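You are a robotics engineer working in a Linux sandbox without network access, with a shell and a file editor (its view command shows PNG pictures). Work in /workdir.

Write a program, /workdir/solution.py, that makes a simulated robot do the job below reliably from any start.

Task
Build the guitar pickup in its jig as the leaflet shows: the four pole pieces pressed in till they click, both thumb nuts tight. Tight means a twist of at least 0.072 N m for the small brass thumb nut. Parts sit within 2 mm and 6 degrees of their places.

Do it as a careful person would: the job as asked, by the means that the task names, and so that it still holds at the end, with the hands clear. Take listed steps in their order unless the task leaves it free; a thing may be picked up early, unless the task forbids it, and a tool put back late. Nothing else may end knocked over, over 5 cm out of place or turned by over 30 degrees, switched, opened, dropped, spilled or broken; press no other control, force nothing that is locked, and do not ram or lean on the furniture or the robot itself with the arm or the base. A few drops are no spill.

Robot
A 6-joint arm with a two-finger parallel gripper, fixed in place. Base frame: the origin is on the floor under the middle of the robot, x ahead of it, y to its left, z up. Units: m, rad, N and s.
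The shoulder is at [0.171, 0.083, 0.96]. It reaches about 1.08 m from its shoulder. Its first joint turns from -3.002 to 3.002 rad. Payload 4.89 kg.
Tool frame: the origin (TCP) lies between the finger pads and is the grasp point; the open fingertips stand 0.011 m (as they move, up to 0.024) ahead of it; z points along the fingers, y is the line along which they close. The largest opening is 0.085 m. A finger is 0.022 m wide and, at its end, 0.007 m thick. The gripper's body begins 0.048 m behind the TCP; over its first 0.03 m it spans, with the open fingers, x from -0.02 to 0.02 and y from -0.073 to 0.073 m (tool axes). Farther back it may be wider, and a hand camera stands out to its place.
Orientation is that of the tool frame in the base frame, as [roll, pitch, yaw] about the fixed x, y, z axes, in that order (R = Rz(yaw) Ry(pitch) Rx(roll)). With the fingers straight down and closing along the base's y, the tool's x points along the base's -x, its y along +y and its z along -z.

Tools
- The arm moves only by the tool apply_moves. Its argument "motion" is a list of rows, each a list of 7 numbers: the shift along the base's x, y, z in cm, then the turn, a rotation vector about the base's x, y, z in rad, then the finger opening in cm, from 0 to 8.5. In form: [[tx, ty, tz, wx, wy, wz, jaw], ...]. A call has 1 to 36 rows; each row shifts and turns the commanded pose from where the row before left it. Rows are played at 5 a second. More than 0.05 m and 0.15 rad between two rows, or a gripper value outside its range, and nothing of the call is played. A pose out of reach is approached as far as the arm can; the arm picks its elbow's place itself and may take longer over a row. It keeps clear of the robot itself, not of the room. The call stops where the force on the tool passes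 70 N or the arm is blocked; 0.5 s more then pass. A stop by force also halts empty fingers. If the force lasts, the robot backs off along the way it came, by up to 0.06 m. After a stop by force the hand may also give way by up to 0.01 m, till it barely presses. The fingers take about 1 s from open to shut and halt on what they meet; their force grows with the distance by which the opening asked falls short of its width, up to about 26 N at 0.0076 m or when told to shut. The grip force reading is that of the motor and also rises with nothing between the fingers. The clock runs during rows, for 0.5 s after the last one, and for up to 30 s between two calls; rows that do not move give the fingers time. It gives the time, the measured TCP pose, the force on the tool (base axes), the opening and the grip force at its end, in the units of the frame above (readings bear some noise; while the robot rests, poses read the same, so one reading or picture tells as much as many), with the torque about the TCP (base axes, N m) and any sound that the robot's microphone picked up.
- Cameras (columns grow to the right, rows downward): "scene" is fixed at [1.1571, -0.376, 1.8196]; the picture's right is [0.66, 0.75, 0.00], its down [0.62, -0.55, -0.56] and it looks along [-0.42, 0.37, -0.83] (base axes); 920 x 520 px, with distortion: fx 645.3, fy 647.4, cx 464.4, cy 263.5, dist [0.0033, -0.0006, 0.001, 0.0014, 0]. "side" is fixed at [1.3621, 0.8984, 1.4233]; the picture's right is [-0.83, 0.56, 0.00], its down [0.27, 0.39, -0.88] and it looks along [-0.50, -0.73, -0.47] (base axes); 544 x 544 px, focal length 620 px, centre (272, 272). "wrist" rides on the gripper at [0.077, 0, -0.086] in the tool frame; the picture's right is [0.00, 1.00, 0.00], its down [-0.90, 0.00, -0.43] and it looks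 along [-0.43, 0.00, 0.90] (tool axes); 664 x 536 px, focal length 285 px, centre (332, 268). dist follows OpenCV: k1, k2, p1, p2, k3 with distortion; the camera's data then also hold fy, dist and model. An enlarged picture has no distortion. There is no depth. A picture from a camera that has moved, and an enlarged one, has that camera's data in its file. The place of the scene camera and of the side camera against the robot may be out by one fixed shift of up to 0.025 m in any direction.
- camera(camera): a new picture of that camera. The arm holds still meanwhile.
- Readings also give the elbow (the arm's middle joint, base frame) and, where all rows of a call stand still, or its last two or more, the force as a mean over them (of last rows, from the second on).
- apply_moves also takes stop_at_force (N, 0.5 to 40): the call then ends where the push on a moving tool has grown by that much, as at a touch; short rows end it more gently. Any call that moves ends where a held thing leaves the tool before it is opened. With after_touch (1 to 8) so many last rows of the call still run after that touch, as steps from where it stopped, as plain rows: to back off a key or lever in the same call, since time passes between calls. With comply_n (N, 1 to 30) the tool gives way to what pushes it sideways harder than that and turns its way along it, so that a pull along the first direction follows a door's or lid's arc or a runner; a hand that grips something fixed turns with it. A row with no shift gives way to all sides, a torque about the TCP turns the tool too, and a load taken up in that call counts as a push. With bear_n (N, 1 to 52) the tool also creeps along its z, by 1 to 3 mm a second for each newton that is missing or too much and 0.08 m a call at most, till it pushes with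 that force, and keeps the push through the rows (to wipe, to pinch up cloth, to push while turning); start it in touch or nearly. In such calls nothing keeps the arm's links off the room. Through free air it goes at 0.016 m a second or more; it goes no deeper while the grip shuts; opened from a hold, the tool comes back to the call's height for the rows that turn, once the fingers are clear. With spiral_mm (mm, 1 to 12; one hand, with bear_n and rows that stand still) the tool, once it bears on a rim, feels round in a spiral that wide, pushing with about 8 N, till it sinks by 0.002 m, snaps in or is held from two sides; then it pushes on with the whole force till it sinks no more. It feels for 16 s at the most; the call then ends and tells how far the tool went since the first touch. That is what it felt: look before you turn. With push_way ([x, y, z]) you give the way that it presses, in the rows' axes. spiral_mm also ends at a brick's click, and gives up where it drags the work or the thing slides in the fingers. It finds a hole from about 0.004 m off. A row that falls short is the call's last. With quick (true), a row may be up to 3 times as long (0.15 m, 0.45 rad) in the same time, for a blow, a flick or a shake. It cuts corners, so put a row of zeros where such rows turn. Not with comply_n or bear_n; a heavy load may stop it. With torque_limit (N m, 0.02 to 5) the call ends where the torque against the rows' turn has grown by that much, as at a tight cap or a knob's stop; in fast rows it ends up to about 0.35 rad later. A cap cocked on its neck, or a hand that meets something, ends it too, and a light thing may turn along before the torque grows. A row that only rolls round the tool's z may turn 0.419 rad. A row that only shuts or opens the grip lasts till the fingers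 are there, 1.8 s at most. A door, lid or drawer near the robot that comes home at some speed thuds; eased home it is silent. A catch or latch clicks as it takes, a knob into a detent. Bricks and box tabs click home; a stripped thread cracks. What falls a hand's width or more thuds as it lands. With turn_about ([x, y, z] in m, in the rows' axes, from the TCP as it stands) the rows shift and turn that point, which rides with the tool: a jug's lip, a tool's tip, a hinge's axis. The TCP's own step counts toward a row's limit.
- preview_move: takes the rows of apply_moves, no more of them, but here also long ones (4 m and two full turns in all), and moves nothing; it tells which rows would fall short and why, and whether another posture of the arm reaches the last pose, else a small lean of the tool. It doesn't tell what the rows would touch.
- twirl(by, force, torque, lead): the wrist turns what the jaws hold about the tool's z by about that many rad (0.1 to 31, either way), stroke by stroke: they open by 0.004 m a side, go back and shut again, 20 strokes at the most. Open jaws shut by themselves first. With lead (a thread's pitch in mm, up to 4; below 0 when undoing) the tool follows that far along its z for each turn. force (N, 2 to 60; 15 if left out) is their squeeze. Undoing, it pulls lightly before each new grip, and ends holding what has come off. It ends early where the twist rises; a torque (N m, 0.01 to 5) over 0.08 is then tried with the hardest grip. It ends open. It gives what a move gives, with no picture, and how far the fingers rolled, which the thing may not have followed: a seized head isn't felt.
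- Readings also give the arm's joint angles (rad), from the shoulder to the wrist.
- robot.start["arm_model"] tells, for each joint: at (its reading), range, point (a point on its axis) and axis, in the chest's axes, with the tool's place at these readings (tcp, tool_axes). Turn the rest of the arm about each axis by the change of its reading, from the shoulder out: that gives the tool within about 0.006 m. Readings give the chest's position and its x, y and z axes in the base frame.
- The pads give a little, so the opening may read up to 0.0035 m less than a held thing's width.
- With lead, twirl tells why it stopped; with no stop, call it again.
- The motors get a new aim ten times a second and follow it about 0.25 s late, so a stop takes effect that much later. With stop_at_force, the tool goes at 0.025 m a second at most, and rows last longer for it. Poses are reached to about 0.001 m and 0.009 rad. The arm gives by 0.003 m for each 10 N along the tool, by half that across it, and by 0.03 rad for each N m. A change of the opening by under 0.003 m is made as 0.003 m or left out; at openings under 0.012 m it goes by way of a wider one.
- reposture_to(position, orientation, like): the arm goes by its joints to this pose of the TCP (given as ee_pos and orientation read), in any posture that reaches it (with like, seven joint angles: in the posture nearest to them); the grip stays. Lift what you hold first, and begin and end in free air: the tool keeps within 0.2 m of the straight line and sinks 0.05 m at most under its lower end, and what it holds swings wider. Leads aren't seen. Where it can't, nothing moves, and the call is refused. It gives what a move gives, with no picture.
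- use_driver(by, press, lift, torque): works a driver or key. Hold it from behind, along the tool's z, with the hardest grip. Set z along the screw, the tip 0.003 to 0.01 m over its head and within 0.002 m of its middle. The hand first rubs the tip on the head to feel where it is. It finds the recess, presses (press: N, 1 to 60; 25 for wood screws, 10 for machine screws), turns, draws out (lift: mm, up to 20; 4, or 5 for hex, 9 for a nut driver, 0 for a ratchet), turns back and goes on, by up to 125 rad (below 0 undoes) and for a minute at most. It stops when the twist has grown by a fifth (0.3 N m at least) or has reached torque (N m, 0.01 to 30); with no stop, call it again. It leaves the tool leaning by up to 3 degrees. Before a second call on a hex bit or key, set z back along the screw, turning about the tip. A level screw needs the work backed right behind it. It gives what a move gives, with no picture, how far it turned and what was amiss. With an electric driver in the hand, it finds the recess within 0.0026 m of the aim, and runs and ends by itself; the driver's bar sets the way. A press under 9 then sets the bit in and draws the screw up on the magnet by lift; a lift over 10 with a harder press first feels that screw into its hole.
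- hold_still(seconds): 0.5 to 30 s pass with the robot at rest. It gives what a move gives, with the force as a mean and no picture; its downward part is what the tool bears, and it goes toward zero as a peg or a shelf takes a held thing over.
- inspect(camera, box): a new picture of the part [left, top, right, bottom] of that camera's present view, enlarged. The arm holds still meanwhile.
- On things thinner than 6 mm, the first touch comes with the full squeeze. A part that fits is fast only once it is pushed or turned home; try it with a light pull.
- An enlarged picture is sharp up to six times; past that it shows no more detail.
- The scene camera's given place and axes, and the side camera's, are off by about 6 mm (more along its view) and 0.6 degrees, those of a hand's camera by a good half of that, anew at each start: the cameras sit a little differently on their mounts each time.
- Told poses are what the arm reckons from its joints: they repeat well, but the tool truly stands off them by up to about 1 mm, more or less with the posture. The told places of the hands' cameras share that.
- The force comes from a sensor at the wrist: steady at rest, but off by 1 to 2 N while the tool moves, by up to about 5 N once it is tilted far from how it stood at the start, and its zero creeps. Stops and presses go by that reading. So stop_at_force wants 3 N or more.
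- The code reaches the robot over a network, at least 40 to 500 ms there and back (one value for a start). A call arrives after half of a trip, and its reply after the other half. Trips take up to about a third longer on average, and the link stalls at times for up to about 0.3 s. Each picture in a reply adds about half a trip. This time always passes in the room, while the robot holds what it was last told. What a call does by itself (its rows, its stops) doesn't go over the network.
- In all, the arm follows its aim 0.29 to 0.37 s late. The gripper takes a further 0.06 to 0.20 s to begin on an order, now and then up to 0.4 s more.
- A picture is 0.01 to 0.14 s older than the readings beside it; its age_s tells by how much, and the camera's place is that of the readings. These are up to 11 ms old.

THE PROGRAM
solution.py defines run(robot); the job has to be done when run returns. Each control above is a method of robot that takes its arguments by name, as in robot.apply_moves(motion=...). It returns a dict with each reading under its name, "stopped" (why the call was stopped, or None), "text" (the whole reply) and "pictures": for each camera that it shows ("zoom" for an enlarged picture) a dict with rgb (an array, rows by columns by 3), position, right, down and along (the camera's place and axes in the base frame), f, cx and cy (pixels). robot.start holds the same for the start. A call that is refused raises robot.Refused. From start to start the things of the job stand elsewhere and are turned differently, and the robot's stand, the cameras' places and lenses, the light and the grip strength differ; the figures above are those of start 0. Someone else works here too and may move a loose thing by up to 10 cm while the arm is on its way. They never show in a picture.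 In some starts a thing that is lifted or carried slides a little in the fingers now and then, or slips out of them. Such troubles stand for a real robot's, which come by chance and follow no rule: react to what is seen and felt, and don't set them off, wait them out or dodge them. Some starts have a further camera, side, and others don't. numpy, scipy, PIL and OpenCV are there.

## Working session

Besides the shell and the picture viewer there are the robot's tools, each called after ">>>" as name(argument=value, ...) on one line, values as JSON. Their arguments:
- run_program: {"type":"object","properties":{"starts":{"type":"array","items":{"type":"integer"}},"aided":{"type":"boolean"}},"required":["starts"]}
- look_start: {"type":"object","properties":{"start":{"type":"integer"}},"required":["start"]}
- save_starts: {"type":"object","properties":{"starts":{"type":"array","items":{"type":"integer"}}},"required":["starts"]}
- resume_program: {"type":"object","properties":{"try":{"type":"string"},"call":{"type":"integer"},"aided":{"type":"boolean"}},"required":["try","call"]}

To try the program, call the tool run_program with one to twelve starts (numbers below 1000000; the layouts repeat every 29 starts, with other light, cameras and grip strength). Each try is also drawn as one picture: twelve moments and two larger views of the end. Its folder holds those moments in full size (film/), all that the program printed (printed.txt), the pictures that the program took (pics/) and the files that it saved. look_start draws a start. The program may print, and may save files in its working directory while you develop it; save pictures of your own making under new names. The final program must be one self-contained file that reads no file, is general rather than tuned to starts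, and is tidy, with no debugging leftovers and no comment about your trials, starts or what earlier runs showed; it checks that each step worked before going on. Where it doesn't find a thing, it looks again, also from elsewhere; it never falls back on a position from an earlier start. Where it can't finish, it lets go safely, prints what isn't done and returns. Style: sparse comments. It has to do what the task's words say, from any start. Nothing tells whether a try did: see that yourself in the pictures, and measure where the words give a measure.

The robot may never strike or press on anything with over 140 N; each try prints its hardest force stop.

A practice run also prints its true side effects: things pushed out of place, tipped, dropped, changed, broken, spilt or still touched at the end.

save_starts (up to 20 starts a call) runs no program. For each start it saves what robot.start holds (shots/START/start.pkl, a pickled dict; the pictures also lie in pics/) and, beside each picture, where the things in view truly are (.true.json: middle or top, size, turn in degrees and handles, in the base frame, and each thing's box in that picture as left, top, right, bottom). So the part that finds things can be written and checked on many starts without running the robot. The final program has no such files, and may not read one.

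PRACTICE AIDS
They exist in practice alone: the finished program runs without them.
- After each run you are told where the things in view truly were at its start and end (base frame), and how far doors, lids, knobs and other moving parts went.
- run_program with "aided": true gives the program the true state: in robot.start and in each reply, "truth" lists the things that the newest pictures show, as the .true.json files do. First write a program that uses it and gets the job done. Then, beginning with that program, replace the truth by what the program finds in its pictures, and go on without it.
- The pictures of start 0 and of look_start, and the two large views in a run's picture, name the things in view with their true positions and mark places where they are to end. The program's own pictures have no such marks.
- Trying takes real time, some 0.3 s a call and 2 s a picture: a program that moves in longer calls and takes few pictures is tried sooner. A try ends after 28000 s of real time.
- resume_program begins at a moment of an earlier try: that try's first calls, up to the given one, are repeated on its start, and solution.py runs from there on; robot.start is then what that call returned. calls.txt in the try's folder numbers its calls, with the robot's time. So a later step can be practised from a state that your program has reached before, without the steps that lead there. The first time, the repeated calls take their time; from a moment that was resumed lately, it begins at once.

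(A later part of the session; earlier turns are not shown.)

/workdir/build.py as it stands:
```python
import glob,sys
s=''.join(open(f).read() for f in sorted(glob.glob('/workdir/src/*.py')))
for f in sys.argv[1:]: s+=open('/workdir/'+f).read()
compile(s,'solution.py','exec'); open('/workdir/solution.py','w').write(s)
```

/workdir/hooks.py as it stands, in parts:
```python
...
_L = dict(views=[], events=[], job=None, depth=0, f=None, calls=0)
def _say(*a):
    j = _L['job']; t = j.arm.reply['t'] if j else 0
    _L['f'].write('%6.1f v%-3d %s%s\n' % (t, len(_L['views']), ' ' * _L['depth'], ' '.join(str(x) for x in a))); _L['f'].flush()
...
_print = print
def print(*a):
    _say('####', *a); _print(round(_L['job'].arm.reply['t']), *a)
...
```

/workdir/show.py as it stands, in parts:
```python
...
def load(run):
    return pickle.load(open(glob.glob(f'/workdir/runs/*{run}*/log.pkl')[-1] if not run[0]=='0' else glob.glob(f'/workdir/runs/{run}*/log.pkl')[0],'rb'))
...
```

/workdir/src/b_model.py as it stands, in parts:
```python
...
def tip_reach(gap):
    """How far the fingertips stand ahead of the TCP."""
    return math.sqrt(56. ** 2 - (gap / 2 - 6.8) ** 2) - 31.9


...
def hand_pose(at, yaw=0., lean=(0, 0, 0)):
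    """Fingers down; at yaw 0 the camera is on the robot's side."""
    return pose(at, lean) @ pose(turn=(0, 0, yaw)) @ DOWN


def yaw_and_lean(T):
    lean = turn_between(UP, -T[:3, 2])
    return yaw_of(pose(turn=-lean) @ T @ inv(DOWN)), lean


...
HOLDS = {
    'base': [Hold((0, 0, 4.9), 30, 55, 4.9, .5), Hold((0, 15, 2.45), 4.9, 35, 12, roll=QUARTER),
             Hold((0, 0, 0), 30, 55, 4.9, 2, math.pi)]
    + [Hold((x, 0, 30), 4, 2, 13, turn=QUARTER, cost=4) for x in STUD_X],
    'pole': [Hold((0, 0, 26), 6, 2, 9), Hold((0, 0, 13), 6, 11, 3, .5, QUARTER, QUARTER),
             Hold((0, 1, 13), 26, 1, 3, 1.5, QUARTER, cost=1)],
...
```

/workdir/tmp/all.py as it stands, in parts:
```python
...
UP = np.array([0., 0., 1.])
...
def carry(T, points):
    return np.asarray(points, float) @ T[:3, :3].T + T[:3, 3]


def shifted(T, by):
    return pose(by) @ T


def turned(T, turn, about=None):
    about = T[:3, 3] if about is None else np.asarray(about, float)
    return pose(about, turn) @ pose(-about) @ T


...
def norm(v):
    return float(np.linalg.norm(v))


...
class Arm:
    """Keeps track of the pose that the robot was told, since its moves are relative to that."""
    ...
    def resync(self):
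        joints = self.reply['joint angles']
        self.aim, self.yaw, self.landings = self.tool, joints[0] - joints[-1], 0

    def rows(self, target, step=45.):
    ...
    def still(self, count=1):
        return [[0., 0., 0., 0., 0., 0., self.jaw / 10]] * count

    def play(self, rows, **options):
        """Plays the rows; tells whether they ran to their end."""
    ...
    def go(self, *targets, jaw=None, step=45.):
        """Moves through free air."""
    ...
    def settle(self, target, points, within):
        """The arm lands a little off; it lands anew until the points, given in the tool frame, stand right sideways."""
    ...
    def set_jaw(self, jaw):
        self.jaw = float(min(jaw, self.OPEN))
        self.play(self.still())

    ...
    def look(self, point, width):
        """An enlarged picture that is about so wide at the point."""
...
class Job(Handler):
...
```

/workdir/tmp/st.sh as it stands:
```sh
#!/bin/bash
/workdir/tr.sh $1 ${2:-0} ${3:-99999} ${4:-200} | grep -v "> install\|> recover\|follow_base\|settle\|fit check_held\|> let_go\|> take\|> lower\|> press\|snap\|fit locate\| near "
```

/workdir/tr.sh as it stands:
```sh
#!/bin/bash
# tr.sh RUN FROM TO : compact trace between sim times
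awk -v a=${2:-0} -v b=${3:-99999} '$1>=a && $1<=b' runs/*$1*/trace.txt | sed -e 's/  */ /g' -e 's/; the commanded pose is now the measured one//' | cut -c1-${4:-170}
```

View /workdir/runs/028_start309/film.png

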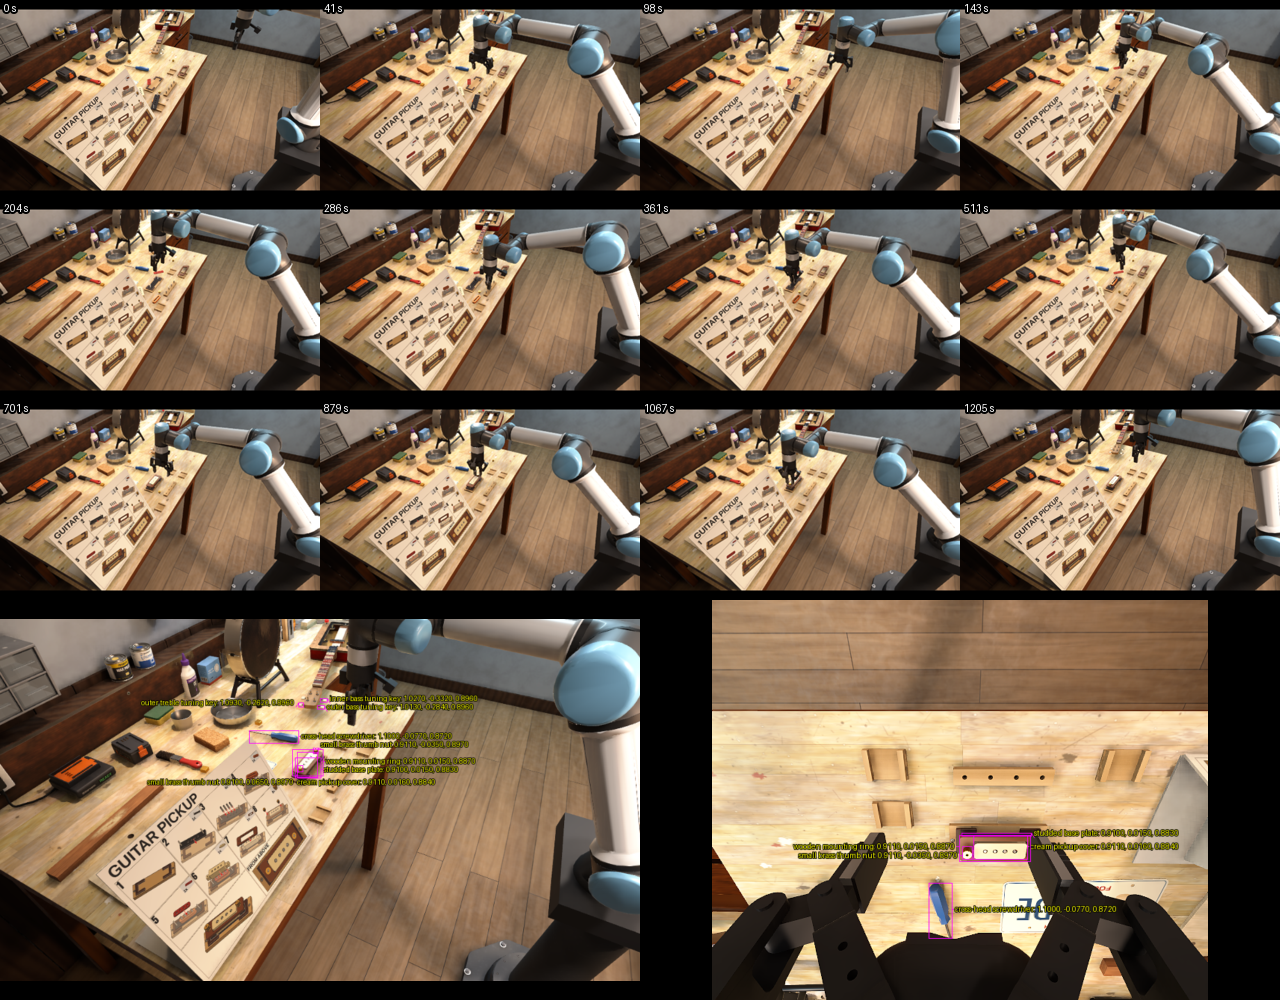

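```bash
cd /workdir; tmp/st.sh 028_start309 580 720 170; echo; tmp/st.sh 028_start309 900 1010 170
```

```text
 581.8 v113 check_held [ 4.7 -0.2 31.8] [-0. 0.01 -3.14] gap 29.5 TRUE [-0.2 -0.3 0.1] t0:0
 597.0 v113 feel 1 short 1.45 at [910.8 20.5 905. ] F [ 0.5 -0.6 1.4] (5,)
 600.3 v113 > confirm cover(911.0 15.7 873.2 y-1.57 t0.01) (910.9 15.3 873.4 y1.57 t0.00) 0
 606.6 v115 fit confirm cover (911.3 15.6 873.1 y1.57 t0.00) d [ 0.48 0.28 -0.25 0. -0.09 0.11] s [0.88 0.87]
 606.6 v115 fit confirm cover (911.3 15.6 873.1 y-1.57 t0.00) d [ 0.31 -0.17 -0.08 0.37 -0.46 -0.11] s [0.88 0.86]
 606.6 v115 fit confirm cover (911.3 15.6 873.1 y-1.57 t0.00) d [ 0.47 0.28 -0.25 0.37 -0.46 -0.11] s [0.88 0.86]
 611.9 v117 locate 1 ring(798.5 -194.3 866.0 y1.63 t0.25) TRUE [-0.1 -0.7 -0.4] t15:14
 611.9 v117 > pick ring(798.5 -194.3 866.0 y1.63 t0.25) Grip(c2.1 [ 801.56 -194.21 886.49] yaw1.63 lean0.13 shut46.3 wide53.3 spare1.9 bench1)
 618.2 v118 fit pick ring (798.7 -194.3 865.9 y1.63 t0.25) d [ 0.15 -0.02 -0.01 -0.12 -0.07 0.02] s [0.82]
 621.6 v118 feel 0 short 0.01 at [ 801.9 -194.4 885. ] F [-0.3 -0.8 0.4] ()
 625.7 v119 check_held [-0.38 0.01 19.94] [ 0.1 0. -0. ] gap 46.0 TRUE [-0.5 -0.6 0.4] t15:12
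 632.7 v120 check_held [-0.21 0. 19.69] [ 0.12 0. -0. ] gap 46.0 TRUE [-0.7 -0.4 -0.4] t2:1
 632.7 v120 #### Trying again: the mounting ring sits badly in the fingers
 635.3 v121 check_held [-0.3 -0.02 19.84] [ 0.11 -0. -0. ] gap 46.0 TRUE [-0.5 -0.2 0.5] t2:0
 635.3 v121 > set_down
 644.7 v121 feel 1 short 7.31 at [ 933.6 -152.4 882.3] F [ 0.7 -1.1 0.8] ()
 661.1 v125 locate 1 ring(934.5 -152.0 860.2 y1.58 t0.00) TRUE [-0.5 -0. -0.7] t0:0
 661.1 v125 > pick ring(934.5 -152.0 860.2 y1.58 t0.00) Grip(c0.5 [ 934.53 -151.97 882.23] yaw1.58 lean0.00 shut46.0 wide53.0 spare3.5 bench1)
 669.6 v125 feel 0 short -0.24 at [ 934.3 -152.2 893.7] F [ 0.2 -0.6 0.6] ()
 670.8 v126 fit pick ring (934.6 -151.8 860.2 y1.58 t0.00) d [ 0.08 0.18 -0.05 -0.05 0.05 -0.04] s [0.72]
 673.8 v126 feel 0 short 0.22 at [ 934. -152.4 880.9] F [0. 0. 0.4] ()
 677.8 v127 check_held [-0.52 -0.27 22.05] [-0. 0. -0.] gap 46.0 TRUE [-0.3 -0.5 0.3] t0:0
 683.9 v128 check_held [-0.41 -0.32 21.96] [-0.01 0. -0. ] gap 46.0 TRUE [-0.5 -0.6 -0.1] t1:0
 689.7 v128 feel 1 short 1.14 at [911.3 15.1 907. ] F [-0.2 -0.3 0.9] (5,)
 693.1 v128 > confirm ring(911.5 15.5 885.0 y1.57 t0.00) (911.3 15.7 885.4 y1.57 t0.00) 0
 698.1 v130 fit confirm ring (911.6 15.5 885.0 y1.57 t0.00) d [ 0.3 -0.12 -0.38 -0.17 0. -0.27] s [0.86 0.79]
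 698.1 v130 fit confirm ring (911.6 15.5 885.0 y1.57 t0.00) d [ 0.13 0.04 -0.05 -0.04 0.09 -0.04] s [0.86 0.79]
 698.1 v130 fit confirm ring (911.6 15.5 885.0 y1.57 t0.00) d [ 0.3 -0.12 -0.38 -0.04 0.09 -0.04] s [0.86 0.79]
 702.5 v132 fit stud_seat stud (911.4 -33.7 890.4 y1.57 t0.00) d [-0.09 0.65 -0. -0. 0. 0. ] s [0.48 0.33]
 708.1 v134 locate 1 nut(843.8 72.7 860.3 y-1.05 t0.00) TRUE [-0.8 -0.7 -0.2] t0:0
 708.1 v134 > pick nut(843.8 72.7 860.3 y-1.05 t0.00) Grip(c0.0 [843.77 72.74 891.41] yaw0.26 lean0.00 shut14.7 wide21.7 spare5.6 bench0)
 712.1 v135 fit pick nut (843.5 72.6 860.3 y0.26 t0.00) d [-0.22 -0.18 0. -0. 0.01 -0. ] s [0.76]
 715.8 v135 feel 0 short 0.39 at [843.6 72.7 891.8] F [ 0.5 -0.5 0.4] ()
 719.3 v136 check_held [ 0.21 -0.19 31.49] [ 0. -0. -0.] gap 14.4 TRUE [-0.3 0.3 -0.4] t0:0

 906.2 v137 !! [] the twist at the wrist rose to the torque asked for gap 24.0 [910.2 -34.4 922. ]
 906.2 v137 twirl ('the twist at the wrist rose to the torque asked for', array([910.2, -34.4, 922. ]), ['moment: [0.07, 0.03, -0.01]', 'fingers rolled: 1.85', 'strokes: 
 908.1 v137 > confirm nut(911.4 -34.6 894.3 y1.57 t0.00) (911.4 -33.7 890.4 y1.57 t0.00) -50
 915.4 v139 fit confirm nut (910.1 -34.9 890.1 y1.59 t0.05) d [-1.28 -1.17 -0.26 -5.11 1.69 2. ] s [0.79 0.78]
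 915.4 v139 fit confirm nut (911.1 -36.3 897.2 y1.57 t0.03) d [-0.28 -1.63 2.93 -2.49 0.27 -0.02] s [0.21 0.26]
 915.4 v139 fit confirm nut (910.1 -34.9 890.1 y1.59 t0.05) d [-1.28 -1.17 -0.26 -4.62 1.7 1.95] s [0.79 0.78]
 920.6 v141 fit stud_seat stud (911.4 65.5 890.4 y1.57 t0.00) d [-0.28 -0.08 0. -0. -0. -0. ] s [0.18 0.34]
 929.8 v143 locate 1 nut(913.1 -278.5 860.3 y-2.38 t0.00) TRUE [-0.1 -0.5 -0.2] t0:0
 929.8 v143 > pick nut(913.1 -278.5 860.3 y-2.38 t0.00) Grip(c0.0 [ 913.13 -278.48 891.41] yaw0.24 lean0.00 shut14.7 wide21.7 spare5.6 bench0)
 935.4 v144 fit pick nut (912.9 -278.6 860.3 y0.24 t0.00) d [-0.26 -0.09 -0. -0. -0. 0. ] s [0.06]
 935.4 v144 #### Trying again: the thumb nut has moved
 938.2 v144 > search_again nut [3]
 948.3 v148 seek nut 9s (860.6 -212.4 860.3 y-3.02 t0.00) s0.68 c0.77 | (860.6 -212.4 860.3 y-3.02 t0.00) s0.68 c0.77 | (866.7 -207.9 867.5 y-1.16 t1.57) s0.46 c0.75
 965.5 v150 seek nut 1s (860.7 -212.1 860.3 y-1.57 t0.00) s0.77 c0.64 | (860.7 -212.1 874.1 y-0.49 t3.14) s0.41 c0.60 | (858.9 -205.3 867.5 y0.49 t1.57) s0.34 c0.61
 965.5 v150 locate 1 nut(860.7 -212.1 860.3 y-1.12 t0.00) TRUE [-0.7 0.1 -0.2] t0:0
 977.1 v154 fit stud_seat stud (910.4 66.7 890.4 y1.58 t0.00) d [-0.07 0.61 -0. -0. -0. -0. ] s [0.36 0.48]
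 982.8 v156 locate 1 nut(860.7 -212.1 860.3 y-0.76 t0.00) TRUE [-0.7 0.1 -0.2] t0:0
 982.8 v156 > pick nut(860.7 -212.1 860.3 y-0.76 t0.00) Grip(c0.0 [ 860.75 -212.09 891.41] yaw0.28 lean0.00 shut14.7 wide21.7 spare5.6 bench0)
 988.2 v156 feel 0 short -0.66 at [ 860.6 -212.3 911.9] F [ 0.7 -0.6 0.7] ()
 989.5 v157 fit pick nut (860.6 -212.1 860.3 y0.28 t0.00) d [-0.18 0.03 0. 0. 0. -0. ] s [0.76]
 993.3 v157 feel 0 short -0.51 at [ 861.1 -212.6 890.9] F [0.3 0. 0.8] ()
 996.7 v158 check_held [ 0.49 -0.19 30.79] [ 0. 0. -0.] gap 14.9 TRUE [-0.6 -0.7 -0.8] t0:0
1006.0 v159 check_held [ 0.48 -0.25 30.79] [ 0. 0. -0.] gap 14.9 TRUE [-0.6 -0.9 -0.5] t0:0
```

```bash
cd /workdir && cp -r src v5 && cat > x_torque.py <<'EOF'


# ==== measure the twist that a tightened nut holds: first nut is turned on, second is undone
_sd0 = Job.screw_down
_T = dict(n=0)
def _sd1(self, part, seat):
    _sd0(self, part, seat)
    arm, hold = self.arm, HOLDS['nut'][0]
    way = (-1, 1)[_T['n'] % 2]; _T['n'] += 1
    grip = hand_pose(carry(seat @ hold.frame, (0, 0, tip_reach(hold.width) - hold.depth)), .6)
    arm.go(shifted(grip, 20 * UP), jaw=hold.width + 10)
    arm.settle(grip, [(0, 0, 20)], .4)
    def state():
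        arm.play(arm.still(3))
        arm.look(carry(seat, (0, 0, 10)), 60)
        T = [t for t in _L.get('truth') or [] if 'nut' in t['name'] and norm(np.array(t['centre'][:2]) * 1000 - seat[:2, 3]) < 5]
        return '%.3f/%.3f/%s' % (yaw_and_lean(arm.tool)[0], arm.reply['moment'][2], T and {k: v for k, v in T[0].items() if 'turn' in k or 'yaw' in k}.popitem()[1])
    out = [state()]
    arm.set_jaw(0); out.append(state())
    for k in range(8):
        arm.play(arm.rows(turned(arm.aim, (0, 0, way * .025))))
        out.append(state())
    arm.set_jaw(hold.width + 10); out.append(state())
    _print('TWIST', 'on' if way < 0 else 'undo', ' '.join(out))
    arm.go(shifted(arm.aim, 20 * UP), step=6)
Job.screw_down = _sd1
_run2 = run
def run(robot):
    _T['n'] = 0
    _run2(robot)
EOF
python build.py hooks.py x_torque.py; python - <<'EOF'
import json
print(json.load(open(sorted(__import__('glob').glob('/workdir/shots/*/pics/*wrist*.true.json'))[0])))
EOF
```

```text
{'time_s': 0.0, 'things': [{'name': 'studded base plate', 'centre': [0.814, 0.177, 0.875], 'size': [0.116, 0.03, 0.03], 'yaw': 89.0, 'tilt': 0, 'foot_top_z': [0.86, 0.89], 'box': [548, 367, 620, 386]}, {'name': 'copper coil', 'centre': [0.723, 0.175, 0.865], 'size': [0.069, 0.022, 0.011], 'yaw': -7.0, 'tilt': 0, 'foot_top_z': [0.86, 0.871], 'box': [585, 321, 616, 355]}, {'name': 'red fibre plate', 'centre': [0.851, -0.103, 0.868], 'size': [0.069, 0.022, 0.003], 'yaw': 58.0, 'tilt': 10, 'foot_top_z': [0.86, 0.875], 'box': [421, 382, 433, 393]}, {'name': 'cream pickup cover', 'centre': [0.906, 0.199, 0.871], 'size': [0.114, 0.03, 0.022], 'yaw': 46.0, 'tilt': 0, 'foot_top_z': [0.86, 0.881], 'box': [558, 391, 597, 426]}, {'name': 'wooden mounting ring', 'centre': [0.721, -0.118, 0.871], 'size': [0.124, 0.046,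 0.005], 'yaw': -90.0, 'tilt': 10, 'foot_top_z': [0.86, 0.882], 'box': [404, 325, 478, 350]}, {'name': 'steel pole piece', 'centre': [0.75, 0.119, 0.877], 'size': [0.006, 0.006, 0.026], 'yaw': -90.0, 'tilt': 0, 'foot_top_z': [0.864, 0.89], 'box': [564, 351, 575, 360]}, {'name': 'steel pole piece', 'centre': [0.75, 0.083, 0.877], 'size': [0.006, 0.006, 0.026], 'yaw': -90.0, 'tilt': 0, 'foot_top_z': [0.864, 0.89], 'box': [545, 351, 555, 360]}, {'name': 'steel pole piece', 'centre': [0.75, 0.047, 0.877], 'size': [0.006, 0.006, 0.026], 'yaw': -90.0, 'tilt': 0, 'foot_top_z': [0.864, 0.89], 'box': [525, 351, 535, 360]}, {'name': 'steel pole piece', 'centre': [0.75, 0.011, 0.877], 'size': [0.006, 0.006, 0.026], 'yaw': -90.0, 'tilt': 0, 'foot_top_z': [0.864, 0.89], 'box': [506, 351, 515, 360]}, {'name': 'small brass thumb nut', 'centre': [0.835, -0.213, 0.867], 'size': [0.015, 0.014, 0.014], 'yaw': -14.0, 'tilt': 0, 'foot_top_z': [0.86, 0.874], 'box': [378, 379, 386, 388]}, {'name': 'small brass thumb nut', 'centre': [0.801, -0.248, 0.867], 'size': [0.015, 0.014, 0.014], 'yaw': 121.0, 'tilt': 0, 'foot_top_z': [0.86, 0.874], 'box': [361, 366, 370, 376]}]}
```

>>> run_program(starts=[335,340,322], aided=true)

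```text
start 335: the program ran to its end; ended at 1149 s after 565 calls; force stops 0; side effects: none; picture: runs/029_start335/film.png
truly, at the start (base frame, m): studded base plate middle [0.826, 0.241, 0.886], turned -149.0 degrees; copper coil middle [0.856, 0.248, 0.865], turned -93.0 degrees; red fibre plate middle [0.948, 0.049, 0.869], turned 65.0 degrees; cream pickup cover middle [0.952, 0.22, 0.871], turned 41.0 degrees; wooden mounting ring middle [0.796, -0.099, 0.868], turned -84.0 degrees; steel pole piece middle [0.8, 0.119, 0.877], turned -90.0 degrees; steel pole piece middle [0.8, 0.083, 0.877], turned -90.0 degrees; steel pole piece middle [0.8, 0.047, 0.877], turned -90.0 degrees; steel pole piece middle [0.8, 0.011, 0.877], turned -90.0 degrees; small brass thumb nut middle [0.844, 0.121, 0.867], turned 105.0 degrees; small brass thumb nut middle [0.906, -0.21, 0.867], turned -1.0 degrees
truly, at the end (base frame, m): studded base plate middle [0.91, 0.065, 0.883], turned -89.0 degrees; copper coil middle [0.91, 0.066, 0.878], turned -88.0 degrees; red fibre plate middle [0.91, 0.066, 0.885], turned 92.0 degrees; cream pickup cover middle [0.91, 0.066, 0.884], turned 90.0 degrees; wooden mounting ring middle [0.91, 0.066, 0.887], turned -89.0 degrees; steel pole piece middle [0.91, 0.073, 0.882], turned -14.0 degrees; steel pole piece middle [0.91, 0.058, 0.882], turned -14.0 degrees; steel pole piece middle [0.91, 0.043, 0.882], turned -15.0 degrees; steel pole piece middle [0.91, 0.088, 0.882], turned -14.0 degrees; small brass thumb nut middle [0.911, 0.015, 0.897], turned 155.0 degrees; small brass thumb nut middle [0.91, 0.115, 0.897], turned 55.0 degrees; cross-head screwdriver middle [1.1, -0.027, 0.872], turned 10.0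 degrees; outer bass tuning key middle [1.013, -0.234, 0.896], turned to 0.0 degrees (shut 0.0, open 360.0); inner bass tuning key middle [1.027, -0.282, 0.896], turned to 0.0 degrees (shut 0.0, open 360.0); outer treble tuning key middle [1.093, -0.212, 0.896], turned to -0.0 degrees (shut 0.0, open 360.0); tin face plate middle [1.08, 0.24, 0.86], turned -88.0 degrees
truly, parts that move: outer bass tuning key turns from 0 (shut) to 360 (open) degrees: 0 at the start, 0 to 0 on the way, 0 at the end; outer bass string post turns from 0 (shut) to 360 (open) degrees: 0 at the start, 0 to 0 on the way, 0 at the end; outer treble string post turns from 0 (shut) to 360 (open) degrees: -0 at the start, -0 to -0 on the way, -0 at the end; outer treble tuning key turns from 0 (shut) to 360 (open) degrees: -0 at the start, -0 to -0 on the way, -0 at the end; inner bass tuning key turns from 0 (shut) to 360 (open) degrees: 0 at the start, 0 to 0 on the way, 0 at the end; inner treble tuning key turns from 0 (shut) to 360 (open) degrees: -0 at the start, -0 to -0 on the way, -0 at the end
TWIST on 0.603/0.020/156.0 0.603/0.020/156.0 0.578/0.080/155.0 0.552/0.050/155.0 0.528/0.070/155.0 0.502/0.050/154.0 0.479/0.060/154.0 0.453/0.050/154.0 0.428/0.050/154.0 0.402/0.070/154.0 0.402/0.020/154.0
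TWIST undo 0.599/0.030/53.0 0.599/0.020/53.0 0.625/-0.010/54.0 0.651/0.000/54.0 0.672/0.020/54.0 0.698/0.000/54.0 0.724/0.000/55.0 0.751/0.000/55.0 0.775/0.000/55.0 0.802/0.000/55.0 0.802/0.020/55.0
1145 The pickup is built.
cpu 51 views 150 calls 416

start 340: the program ran to its end; ended at 962 s after 519 calls; force stops 0; side effects: none; picture: runs/029_start340/film.png
truly, at the start (base frame, m): studded base plate middle [0.795, 0.139, 0.887], turned 63.0 degrees; copper coil middle [0.688, 0.225, 0.865], turned -10.0 degrees; red fibre plate middle [0.828, 0.096, 0.872], turned -43.0 degrees; cream pickup cover middle [0.771, 0.275, 0.871], turned -97.0 degrees; wooden mounting ring middle [0.669, -0.036, 0.87], turned -96.0 degrees; steel pole piece middle [0.7, 0.169, 0.877], turned -90.0 degrees; steel pole piece middle [0.7, 0.133, 0.877], turned -90.0 degrees; steel pole piece middle [0.7, 0.097, 0.877], turned -90.0 degrees; steel pole piece middle [0.7, 0.061, 0.877], turned -90.0 degrees; small brass thumb nut middle [0.87, 0.27, 0.867], turned -75.0 degrees; small brass thumb nut middle [0.869, 0.017, 0.867], turned -137.0 degrees
truly, at the end (base frame, m): studded base plate middle [0.811, 0.114, 0.883], turned 90.0 degrees; copper coil middle [0.81, 0.113, 0.878], turned 90.0 degrees; red fibre plate middle [0.811, 0.114, 0.885], turned -90.0 degrees; cream pickup cover middle [0.811, 0.114, 0.884], turned -90.0 degrees; wooden mounting ring middle [0.811, 0.114, 0.887], turned -90.0 degrees; steel pole piece middle [0.811, 0.122, 0.882], turned -15.0 degrees; steel pole piece middle [0.811, 0.107, 0.882], turned -15.0 degrees; steel pole piece middle [0.811, 0.092, 0.882], turned -15.0 degrees; steel pole piece middle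 [0.811, 0.137, 0.882], turned -15.0 degrees; small brass thumb nut middle [0.811, 0.164, 0.897], turned -22.0 degrees; small brass thumb nut middle [0.811, 0.064, 0.897], turned -80.0 degrees; cross-head screwdriver middle [1.0, 0.023, 0.872], turned 10.0 degrees; outer bass tuning key middle [0.914, -0.184, 0.896], turned to 0.0 degrees (shut 0.0, open 360.0); inner bass tuning key middle [0.927, -0.232, 0.896], turned to 0.0 degrees (shut 0.0, open 360.0); outer treble tuning key middle [0.993, -0.161, 0.896], turned to -0.0 degrees (shut 0.0, open 360.0); tin face plate middle [0.98, 0.29, 0.86], turned -88.0 degrees
truly, parts that move: outer bass tuning key turns from 0 (shut) to 360 (open) degrees: 0 at the start, 0 to 0 on the way, 0 at the end; inner bass tuning key turns from 0 (shut) to 360 (open) degrees: 0 at the start, 0 to 0 on the way, 0 at the end; outer treble tuning key turns from 0 (shut) to 360 (open) degrees: -0 at the start, -0 to -0 on the way, -0 at the end; outer bass string post turns from 0 (shut) to 360 (open) degrees: 0 at the start, 0 to 0 on the way, 0 at the end; inner bass string post turns from 0 (shut) to 360 (open) degrees: 0 at the start, 0 to 0 on the way, 0 at the end; outer treble string post turns from 0 (shut) to 360 (open) degrees: -0 at the start, -0 to -0 on the way, -0 at the end
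TWIST on 0.605/0.010/-75.0 0.605/-0.010/-76.0 0.580/0.050/-76.0 0.554/0.050/-76.0 0.529/0.070/-76.0 0.505/0.070/-77.0 0.480/0.070/-78.0 0.458/0.070/-78.0 0.430/0.090/-79.0 0.405/0.070/-81.0 0.405/0.000/-80.0
TWIST undo 0.601/-0.010/-23.0 0.601/0.000/-23.0 0.627/-0.040/-23.0 0.651/-0.030/-23.0 0.677/-0.020/-23.0 0.702/-0.020/-22.0 0.728/-0.020/-22.0 0.746/-0.020/-22.0 0.773/-0.030/-22.0 0.801/-0.020/-22.0 0.801/0.000/-22.0
958 The pickup is built.
cpu 53 views 146 calls 374

start 322: the program ran to its end; ended at 1134 s after 552 calls; force stops 0; side effects: none; picture: runs/029_start322/film.png
truly, at the start (base frame, m): studded base plate middle [0.744, 0.194, 0.884], turned 98.0 degrees; copper coil middle [0.823, 0.215, 0.865], turned 93.0 degrees; red fibre plate middle [0.827, 0.108, 0.871], turned 125.0 degrees; cream pickup cover middle [0.899, 0.222, 0.871], turned 106.0 degrees; wooden mounting ring middle [0.72, -0.114, 0.871], turned -94.0 degrees; steel pole piece middle [0.75, 0.119, 0.877], turned -90.0 degrees; steel pole piece middle [0.75, 0.083, 0.877], turned -90.0 degrees; steel pole piece middle [0.75, 0.047, 0.877], turned -90.0 degrees; steel pole piece middle [0.75, 0.011, 0.877], turned -90.0 degrees; small brass thumb nut middle [0.78, -0.181, 0.867], turned -99.0 degrees; small brass thumb nut middle [0.796, 0.009, 0.867], turned -158.0 degrees
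truly, at the end (base frame, m): studded base plate middle [0.861, 0.064, 0.883], turned 90.0 degrees; copper coil middle [0.861, 0.063, 0.878], turned 90.0 degrees; red fibre plate middle [0.861, 0.065, 0.885], turned 90.0 degrees; cream pickup cover middle [0.861, 0.064, 0.884], turned 90.0 degrees; wooden mounting ring middle [0.861, 0.064, 0.887], turned -90.0 degrees; steel pole piece middle [0.861, 0.072, 0.882], turned -15.0 degrees; steel pole piece middle [0.861, 0.087, 0.882], turned -15.0 degrees; small brass thumb nut middle [0.861, 0.114, 0.897], turned -32.0 degrees; small brass thumb nut middle [0.861, 0.014, 0.897], turned -110.0 degrees; cross-head screwdriver middle [1.05, -0.027, 0.872], turned 10.0 degrees; outer bass tuning key middle [0.963, -0.234, 0.896], turned to 0.0 degrees (shut 0.0, open 360.0); inner bass tuning key middle [0.977, -0.282, 0.896], turned to 0.0 degrees (shut 0.0, open 360.0); outer treble tuning key middle [1.043, -0.211, 0.896], turned to -0.0 degrees (shut 0.0, open 360.0); tin face plate middle [1.03, 0.24, 0.86], turned -88.0 degrees
truly, parts that move: outer bass tuning key turns from 0 (shut) to 360 (open) degrees: 0 at the start, 0 to 0 on the way, 0 at the end; inner bass tuning key turns from 0 (shut) to 360 (open) degrees: 0 at the start, 0 to 0 on the way, 0 at the end; outer bass string post turns from 0 (shut) to 360 (open) degrees: 0 at the start, 0 to 0 on the way, 0 at the end; inner bass string post turns from 0 (shut) to 360 (open) degrees: 0 at the start, 0 to 0 on the way, 0 at the end; outer treble string post turns from 0 (shut) to 360 (open) degrees: -0 at the start, -0 to -0 on the way, -0 at the end; outer treble tuning key turns from 0 (shut) to 360 (open) degrees: -0 at the start, -0 to -0 on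 the way, -0 at the end; inner treble tuning key turns from 0 (shut) to 360 (open) degrees: -0 at the start, -0 to -0 on the way, -0 at the end
407 Trying again: the part slipped out of the fingers
TWIST on 0.597/-0.010/-98.0 0.599/0.020/-99.0 0.574/0.040/-100.0 0.552/0.040/-102.0 0.527/0.050/-103.0 0.503/0.040/-104.0 0.479/0.050/-106.0 0.456/0.050/-107.0 0.428/0.070/-108.0 0.404/0.050/-110.0 0.404/-0.010/-110.0
TWIST undo 0.601/0.010/-43.0 0.601/-0.030/-43.0 0.625/-0.030/-42.0 0.651/-0.050/-40.0 0.676/-0.020/-39.0 0.704/-0.030/-37.0 0.721/-0.040/-36.0 0.747/-0.030/-35.0 0.775/-0.030/-33.0 0.803/-0.020/-32.0 0.803/-0.010/-32.0
1130 The pickup is built.
cpu 67 views 158 calls 395
```

```bash
cd /workdir; for s in 335 340 322; do grep -h "twirl" runs/029_start$s/trace.txt | cut -c1-250; echo; done; grep -n "twirl" -A3 runs/029_start322/calls.txt | tail -12 | cut -c1-600
cat > x_torque.py <<'EOF'


# ==== measure the twist that a tightened nut holds
_sd0 = Job.screw_down
_tw0 = Arm.twirl
def _tw1(self, *a):
    r = _tw0(self, *a)
    if r: _say('TEXT', self.reply['text'].replace('\n', ' | '))
    return r
Arm.twirl = _tw1
_T = dict(n=0)
def _sd1(self, part, seat):
    _sd0(self, part, seat)
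    arm, hold = self.arm, HOLDS['nut'][0]
    first = _T['n'] % 2 == 0; _T['n'] += 1
    def grip(yaw): return hand_pose(carry(seat @ hold.frame, (0, 0, tip_reach(hold.width) - hold.depth)), yaw)
    arm.go(shifted(grip(.6), 20 * UP), jaw=hold.width + 10)
    def angle():
        arm.look(carry(seat, (0, 0, 10)), 60)
        T = [t for t in _L.get('truth') or [] if 'nut' in t['name'] and norm(np.array(t['centre'][:2]) * 1000 - seat[:2, 3]) < 5]
        return T[0]['yaw'] if T else None
    def stroke(way, count, limit, step=.02):
        arm.go(grip(.6), jaw=hold.width + 10)
        arm.set_jaw(0); arm.play(arm.still(2)); y0 = yaw_and_lean(arm.tool)[0]; f = arm.reply['finger_force']
        rows = [[0, 0, 0, 0, 0, way * step, 0]] * count
        ok = arm.play(rows, **(dict(torque_limit=limit) if limit else {}))
        m = arm.reply['moment'][2]; arm.resync()
        rolled = math.degrees(yaw_and_lean(arm.tool)[0] - y0)
        arm.set_jaw(hold.width + 10)
        return '%s:%s r%.0f m%.2f F%.0f a%s' % (limit, 'ran' if ok else 'STOP', rolled, m, f, angle())
    arm.go(grip(.6))
    out = ['a%s' % angle()]
    if first:
        out += [stroke(-1, 10, limit) for limit in (.05, .07, .09, .11, .13, .16)]
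    else:
        out += [stroke(1, 15, None, .06)]
        for limit in (.03, .05, .07, .09, .11, .13, .16):
            out.append(stroke(-1, 30, limit))
    _print('TWIST', ' | '.join(out))
    arm.go(shifted(arm.aim, 20 * UP), step=6)
Job.screw_down = _sd1
_run2 = run
def run(robot):
    _T['n'] = 0
    _run2(robot)
EOF
python build.py hooks.py x_torque.py
```

```text
 695.9 v117   twirl ('', array([909.4,  16.2, 922.9]), ['moment: [-0.09, 0.22, 0.03]', 'fingers rolled: 12.008', 'strokes: 5'])
 745.5 v117   twirl ('', array([909.5,  14.9, 921. ]), ['moment: [-0.05, 0.12, 0.02]', 'fingers rolled: 12.008', 'strokes: 5'])
 796.8 v117   twirl ('', array([909.7,  14.3, 920.2]), ['moment: [-0.01, 0.16, 0.01]', 'fingers rolled: 12.008', 'strokes: 5'])
 820.9 v117   twirl ('the twist at the wrist rose to the torque asked for', array([908.6,  14.8, 921.9]), ['moment: [-0.09, 0.07, 0.02]', 'fingers rolled: 2.269', 'strokes: 3'])
 972.3 v137   twirl ('', array([908.8, 115. , 923.4]), ['moment: [0.02, 0.12, 0.01]', 'fingers rolled: 12.008', 'strokes: 5'])
1020.8 v137   twirl ('', array([909.3, 115.7, 921.9]), ['moment: [-0.08, 0.13, 0.01]', 'fingers rolled: 12.008', 'strokes: 5'])
1071.7 v137   twirl ('', array([908.9, 114.9, 920.1]), ['moment: [-0.03, 0.16, 0.02]', 'fingers rolled: 12.008', 'strokes: 5'])
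1098.8 v137   twirl ('the twist at the wrist rose to the torque asked for', array([909.7, 114.8, 921.4]), ['moment: [-0.11, 0.16, 0.01]', 'fingers rolled: 2.234', 'strokes: 3'])

 557.0 v113   twirl ('', array([810.3,  66. , 921.2]), ['moment: [-0.05, 0.07, -0.01]', 'fingers rolled: 12.008', 'strokes: 5'])
 605.4 v113   twirl ('', array([810. ,  65.8, 920.7]), ['moment: [0.0, 0.07, 0.0]', 'fingers rolled: 12.008', 'strokes: 5'])
 654.4 v113   twirl ('', array([810.1,  65.5, 918.8]), ['moment: [-0.05, 0.05, 0.01]', 'fingers rolled: 12.008', 'strokes: 5'])
 680.2 v113   twirl ('the twist at the wrist rose to the torque asked for', array([810.9,  66.1, 920.6]), ['moment: [0.03, 0.01, 0.0]', 'fingers rolled: 2.199', 'strokes: 3'])
 795.4 v133   twirl ('', array([809.4, 166.7, 921.4]), ['moment: [0.0, -0.04, 0.01]', 'fingers rolled: 12.008', 'strokes: 5'])
 845.4 v133   twirl ('', array([809.9, 166.1, 920.6]), ['moment: [-0.02, 0.04, -0.01]', 'fingers rolled: 12.008', 'strokes: 5'])
 893.8 v133   twirl ('', array([809.8, 165.9, 919.9]), ['moment: [-0.04, 0.04, -0.01]', 'fingers rolled: 12.008', 'strokes: 5'])
 916.9 v133   twirl ('the twist at the wrist rose to the torque asked for', array([810.4, 165.4, 919.8]), ['moment: [-0.01, 0.05, -0.01]', 'fingers rolled: 1.798', 'strokes: 3'])

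 697.7 v125   twirl ('', array([860.4,  14.7, 921.6]), ['moment: [-0.02, 0.03, 0.0]', 'fingers rolled: 12.008', 'strokes: 5'])
 748.1 v125   twirl ('', array([860.3,  14.7, 921.5]), ['moment: [0.03, 0.06, -0.03]', 'fingers rolled: 12.008', 'strokes: 5'])
 796.7 v125   twirl ('', array([860.5,  15.1, 920. ]), ['moment: [0.06, 0.04, -0.01]', 'fingers rolled: 12.008', 'strokes: 5'])
 819.5 v125   twirl ('the twist at the wrist rose to the torque asked for', array([860.9,  14.4, 921.7]), ['moment: [0.03, 0.06, 0.02]', 'fingers rolled: 1.798', 'strokes: 3'])
 951.5 v145   twirl ('', array([860.4, 114.4, 923. ]), ['moment: [-0.09, -0.01, 0.0]', 'fingers rolled: 12.008', 'strokes: 5'])
1003.5 v145   twirl ('', array([860.8, 114. , 922.2]), ['moment: [0.02, 0.03, 0.01]', 'fingers rolled: 12.008', 'strokes: 5'])
1056.4 v145   twirl ('', array([859.3, 114.2, 920.8]), ['moment: [-0.02, -0.01, -0.02]', 'fingers rolled: 12.008', 'strokes: 5'])
1080.3 v145   twirl ('the twist at the wrist rose to the torque asked for', array([860.6, 115.2, 920.6]), ['moment: [-0.07, 0.07, 0.0]', 'fingers rolled: 1.763', 'strokes: 3'])

500-500 1008.2 s apply_moves
501-501 1009.9 s apply_moves
502-502 1011.4 s apply_moves
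--
504:504 1056.4 s twirl
505-505 1061.2 s apply_moves
506-506 1062.7 s apply_moves
507-507 1064.2 s apply_moves
508:508 1080.3 s twirl
509-509 1082.0 s apply_moves
510-510 1083.6 s apply_moves
511-511 1085.3 s apply_moves
```

>>> run_program(starts=[335,322], aided=true)

```text
start 335: the program ran to its end; ended at 1502 s after 741 calls; force stops 0; side effects: none; picture: runs/030_start335/film.png
truly, at the start (base frame, m): studded base plate middle [0.826, 0.241, 0.886], turned -149.0 degrees; copper coil middle [0.856, 0.248, 0.865], turned -93.0 degrees; red fibre plate middle [0.948, 0.049, 0.869], turned 65.0 degrees; cream pickup cover middle [0.952, 0.22, 0.871], turned 41.0 degrees; wooden mounting ring middle [0.796, -0.099, 0.868], turned -84.0 degrees; steel pole piece middle [0.8, 0.119, 0.877], turned -90.0 degrees; steel pole piece middle [0.8, 0.083, 0.877], turned -90.0 degrees; steel pole piece middle [0.8, 0.047, 0.877], turned -90.0 degrees; steel pole piece middle [0.8, 0.011, 0.877], turned -90.0 degrees; small brass thumb nut middle [0.844, 0.121, 0.867], turned 105.0 degrees; small brass thumb nut middle [0.906, -0.21, 0.867], turned -1.0 degrees
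truly, at the end (base frame, m): studded base plate middle [0.91, 0.064, 0.883], turned -90.0 degrees; copper coil middle [0.911, 0.064, 0.878], turned -90.0 degrees; red fibre plate middle [0.911, 0.064, 0.885], turned 90.0 degrees; cream pickup cover middle [0.911, 0.064, 0.884], turned 90.0 degrees; wooden mounting ring middle [0.911, 0.063, 0.887], turned -90.0 degrees; steel pole piece middle [0.91, 0.072, 0.882], turned -15.0 degrees; steel pole piece middle [0.91, 0.057, 0.882], turned 19.0 degrees; steel pole piece middle [0.91, 0.042, 0.882], turned -15.0 degrees; steel pole piece middle [0.91, 0.087, 0.882], turned -15.0 degrees; small brass thumb nut middle [0.91, 0.014, 0.897], turned 159.0 degrees; small brass thumb nut middle [0.911, 0.114, 0.897], turned -83.0 degrees; cross-head screwdriver middle [1.1, -0.027, 0.872], turned 10.0 degrees; outer bass tuning key middle [1.013, -0.234, 0.896], turned to 0.0 degrees (shut 0.0, open 360.0); inner bass tuning key middle [1.027, -0.282, 0.896], turned to 0.0 degrees (shut 0.0, open 360.0); outer treble tuning key middle [1.093, -0.212, 0.896], turned to -0.0 degrees (shut 0.0, open 360.0); tin face plate middle [1.08, 0.24, 0.86], turned -88.0 degrees
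truly, parts that move: outer bass tuning key turns from 0 (shut) to 360 (open) degrees: 0 at the start, 0 to 0 on the way, 0 at the end; outer bass string post turns from 0 (shut) to 360 (open) degrees: 0 at the start, 0 to 0 on the way, 0 at the end; outer treble string post turns from 0 (shut) to 360 (open) degrees: -0 at the start, -0 to -0 on the way, -0 at the end; inner bass tuning key turns from 0 (shut) to 360 (open) degrees: 0 at the start, 0 to 0 on the way, 0 at the end; outer treble tuning key turns from 0 (shut) to 360 (open) degrees: -0 at the start, -0 to -0 on the way, -0 at the end; inner treble tuning key turns from 0 (shut) to 360 (open) degrees: -0 at the start, -0 to -0 on the way, -0 at the end
246 Trying again: the part slipped out of the fingers
304 Trying again: the part slipped out of the fingers
594 Trying again: the cover has moved
TWIST a159.0 | 0.05:STOP r-1 m-0.01 F20 a160.0 | 0.07:STOP r-1 m-0.07 F20 a160.0 | 0.09:ran r-11 m0.05 F20 a159.0 | 0.11:ran r-12 m0.04 F20 a159.0 | 0.13:ran r-12 m0.06 F20 a159.0 | 0.16:ran r-11 m0.04 F20 a158.0
1069 Trying again: the part slipped out of the fingers
TWIST a-87.0 | None:ran r51 m-0.03 F20 a-61.0 | 0.03:STOP r-0 m-0.06 F20 a-62.0 | 0.05:STOP r-1 m-0.04 F20 a-64.0 | 0.07:STOP r-3 m-0.03 F19 a-67.0 | 0.09:STOP r-10 m-0.02 F20 a-78.0 | 0.11:STOP r-7 m-0.04 F20 a-78.0 | 0.13:STOP r-10 m-0.02 F20 a-80.0 | 0.16:ran r-35 m-0.05 F20 a-83.0
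1498 The pickup is built.
cpu 110 views 212 calls 530

start 322: the program ran to its end; ended at 1161 s after 567 calls; force stops 0; side effects: none; picture: runs/030_start322/film.png
truly, at the start (base frame, m): studded base plate middle [0.744, 0.194, 0.884], turned 98.0 degrees; copper coil middle [0.823, 0.215, 0.865], turned 93.0 degrees; red fibre plate middle [0.827, 0.108, 0.871], turned 125.0 degrees; cream pickup cover middle [0.899, 0.222, 0.871], turned 106.0 degrees; wooden mounting ring middle [0.72, -0.114, 0.871], turned -94.0 degrees; steel pole piece middle [0.75, 0.119, 0.877], turned -90.0 degrees; steel pole piece middle [0.75, 0.083, 0.877], turned -90.0 degrees; steel pole piece middle [0.75, 0.047, 0.877], turned -90.0 degrees; steel pole piece middle [0.75, 0.011, 0.877], turned -90.0 degrees; small brass thumb nut middle [0.78, -0.181, 0.867], turned -99.0 degrees; small brass thumb nut middle [0.796, 0.009, 0.867], turned -158.0 degrees
truly, at the end (base frame, m): studded base plate middle [0.86, 0.064, 0.883], turned 90.0 degrees; copper coil middle [0.861, 0.064, 0.878], turned 90.0 degrees; red fibre plate middle [0.861, 0.064, 0.885], turned 90.0 degrees; cream pickup cover middle [0.861, 0.065, 0.884], turned 89.0 degrees; wooden mounting ring middle [0.86, 0.064, 0.887], turned -90.0 degrees; steel pole piece middle [0.86, 0.072, 0.882], turned -2.0 degrees; steel pole piece middle [0.86, 0.087, 0.882], turned -15.0 degrees; small brass thumb nut middle [0.861, 0.114, 0.897], turned -51.0 degrees; small brass thumb nut middle [0.86, 0.014, 0.897], turned -106.0 degrees; cross-head screwdriver middle [1.05, -0.027, 0.872], turned 10.0 degrees; outer bass tuning key middle [0.963, -0.234, 0.896], turned to 0.0 degrees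 (shut 0.0, open 360.0); inner bass tuning key middle [0.977, -0.282, 0.896], turned to 0.0 degrees (shut 0.0, open 360.0); outer treble tuning key middle [1.043, -0.211, 0.896], turned to -0.0 degrees (shut 0.0, open 360.0); tin face plate middle [1.03, 0.24, 0.86], turned -88.0 degrees
truly, parts that move: outer bass tuning key turns from 0 (shut) to 360 (open) degrees: 0 at the start, 0 to 0 on the way, 0 at the end; inner bass tuning key turns from 0 (shut) to 360 (open) degrees: 0 at the start, 0 to 0 on the way, 0 at the end; outer bass string post turns from 0 (shut) to 360 (open) degrees: 0 at the start, 0 to 0 on the way, 0 at the end; inner bass string post turns from 0 (shut) to 360 (open) degrees: 0 at the start, 0 to 0 on the way, 0 at the end; outer treble string post turns from 0 (shut) to 360 (open) degrees: -0 at the start, -0 to -0 on the way, -0 at the end; outer treble tuning key turns from 0 (shut) to 360 (open) degrees: -0 at the start, -0 to -0 on the way, -0 at the end; inner treble tuning key turns from 0 (shut) to 360 (open) degrees: -0 at the start, -0 to -0 on the way, -0 at the end
291 Trying again: the part slipped out of the fingers
TWIST a-96.0 | 0.05:STOP r-0 m-0.04 F39 a-97.0 | 0.07:STOP r-0 m-0.07 F38 a-98.0 | 0.09:STOP r-0 m-0.05 F39 a-99.0 | 0.11:STOP r-0 m-0.08 F39 a-100.0 | 0.13:STOP r-1 m-0.06 F38 a-101.0 | 0.16:STOP r-4 m0.00 F39 a-105.0
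TWIST a-46.0 | None:ran r52 m-0.01 F38 a5.0 | 0.03:STOP r-16 m-0.04 F38 a-12.0 | 0.05:STOP r-4 m-0.07 F39 a-15.0 | 0.07:STOP r-3 m-0.03 F39 a-18.0 | 0.09:STOP r-10 m-0.03 F39 a-26.0 | 0.11:STOP r-4 m-0.02 F39 a-31.0 | 0.13:STOP r-20 m-0.06 F38 a-50.0 | 0.16:STOP r-14 m-0.02 F39 a-51.0
1157 The pickup is built.
cpu 46 views 158 calls 410
```

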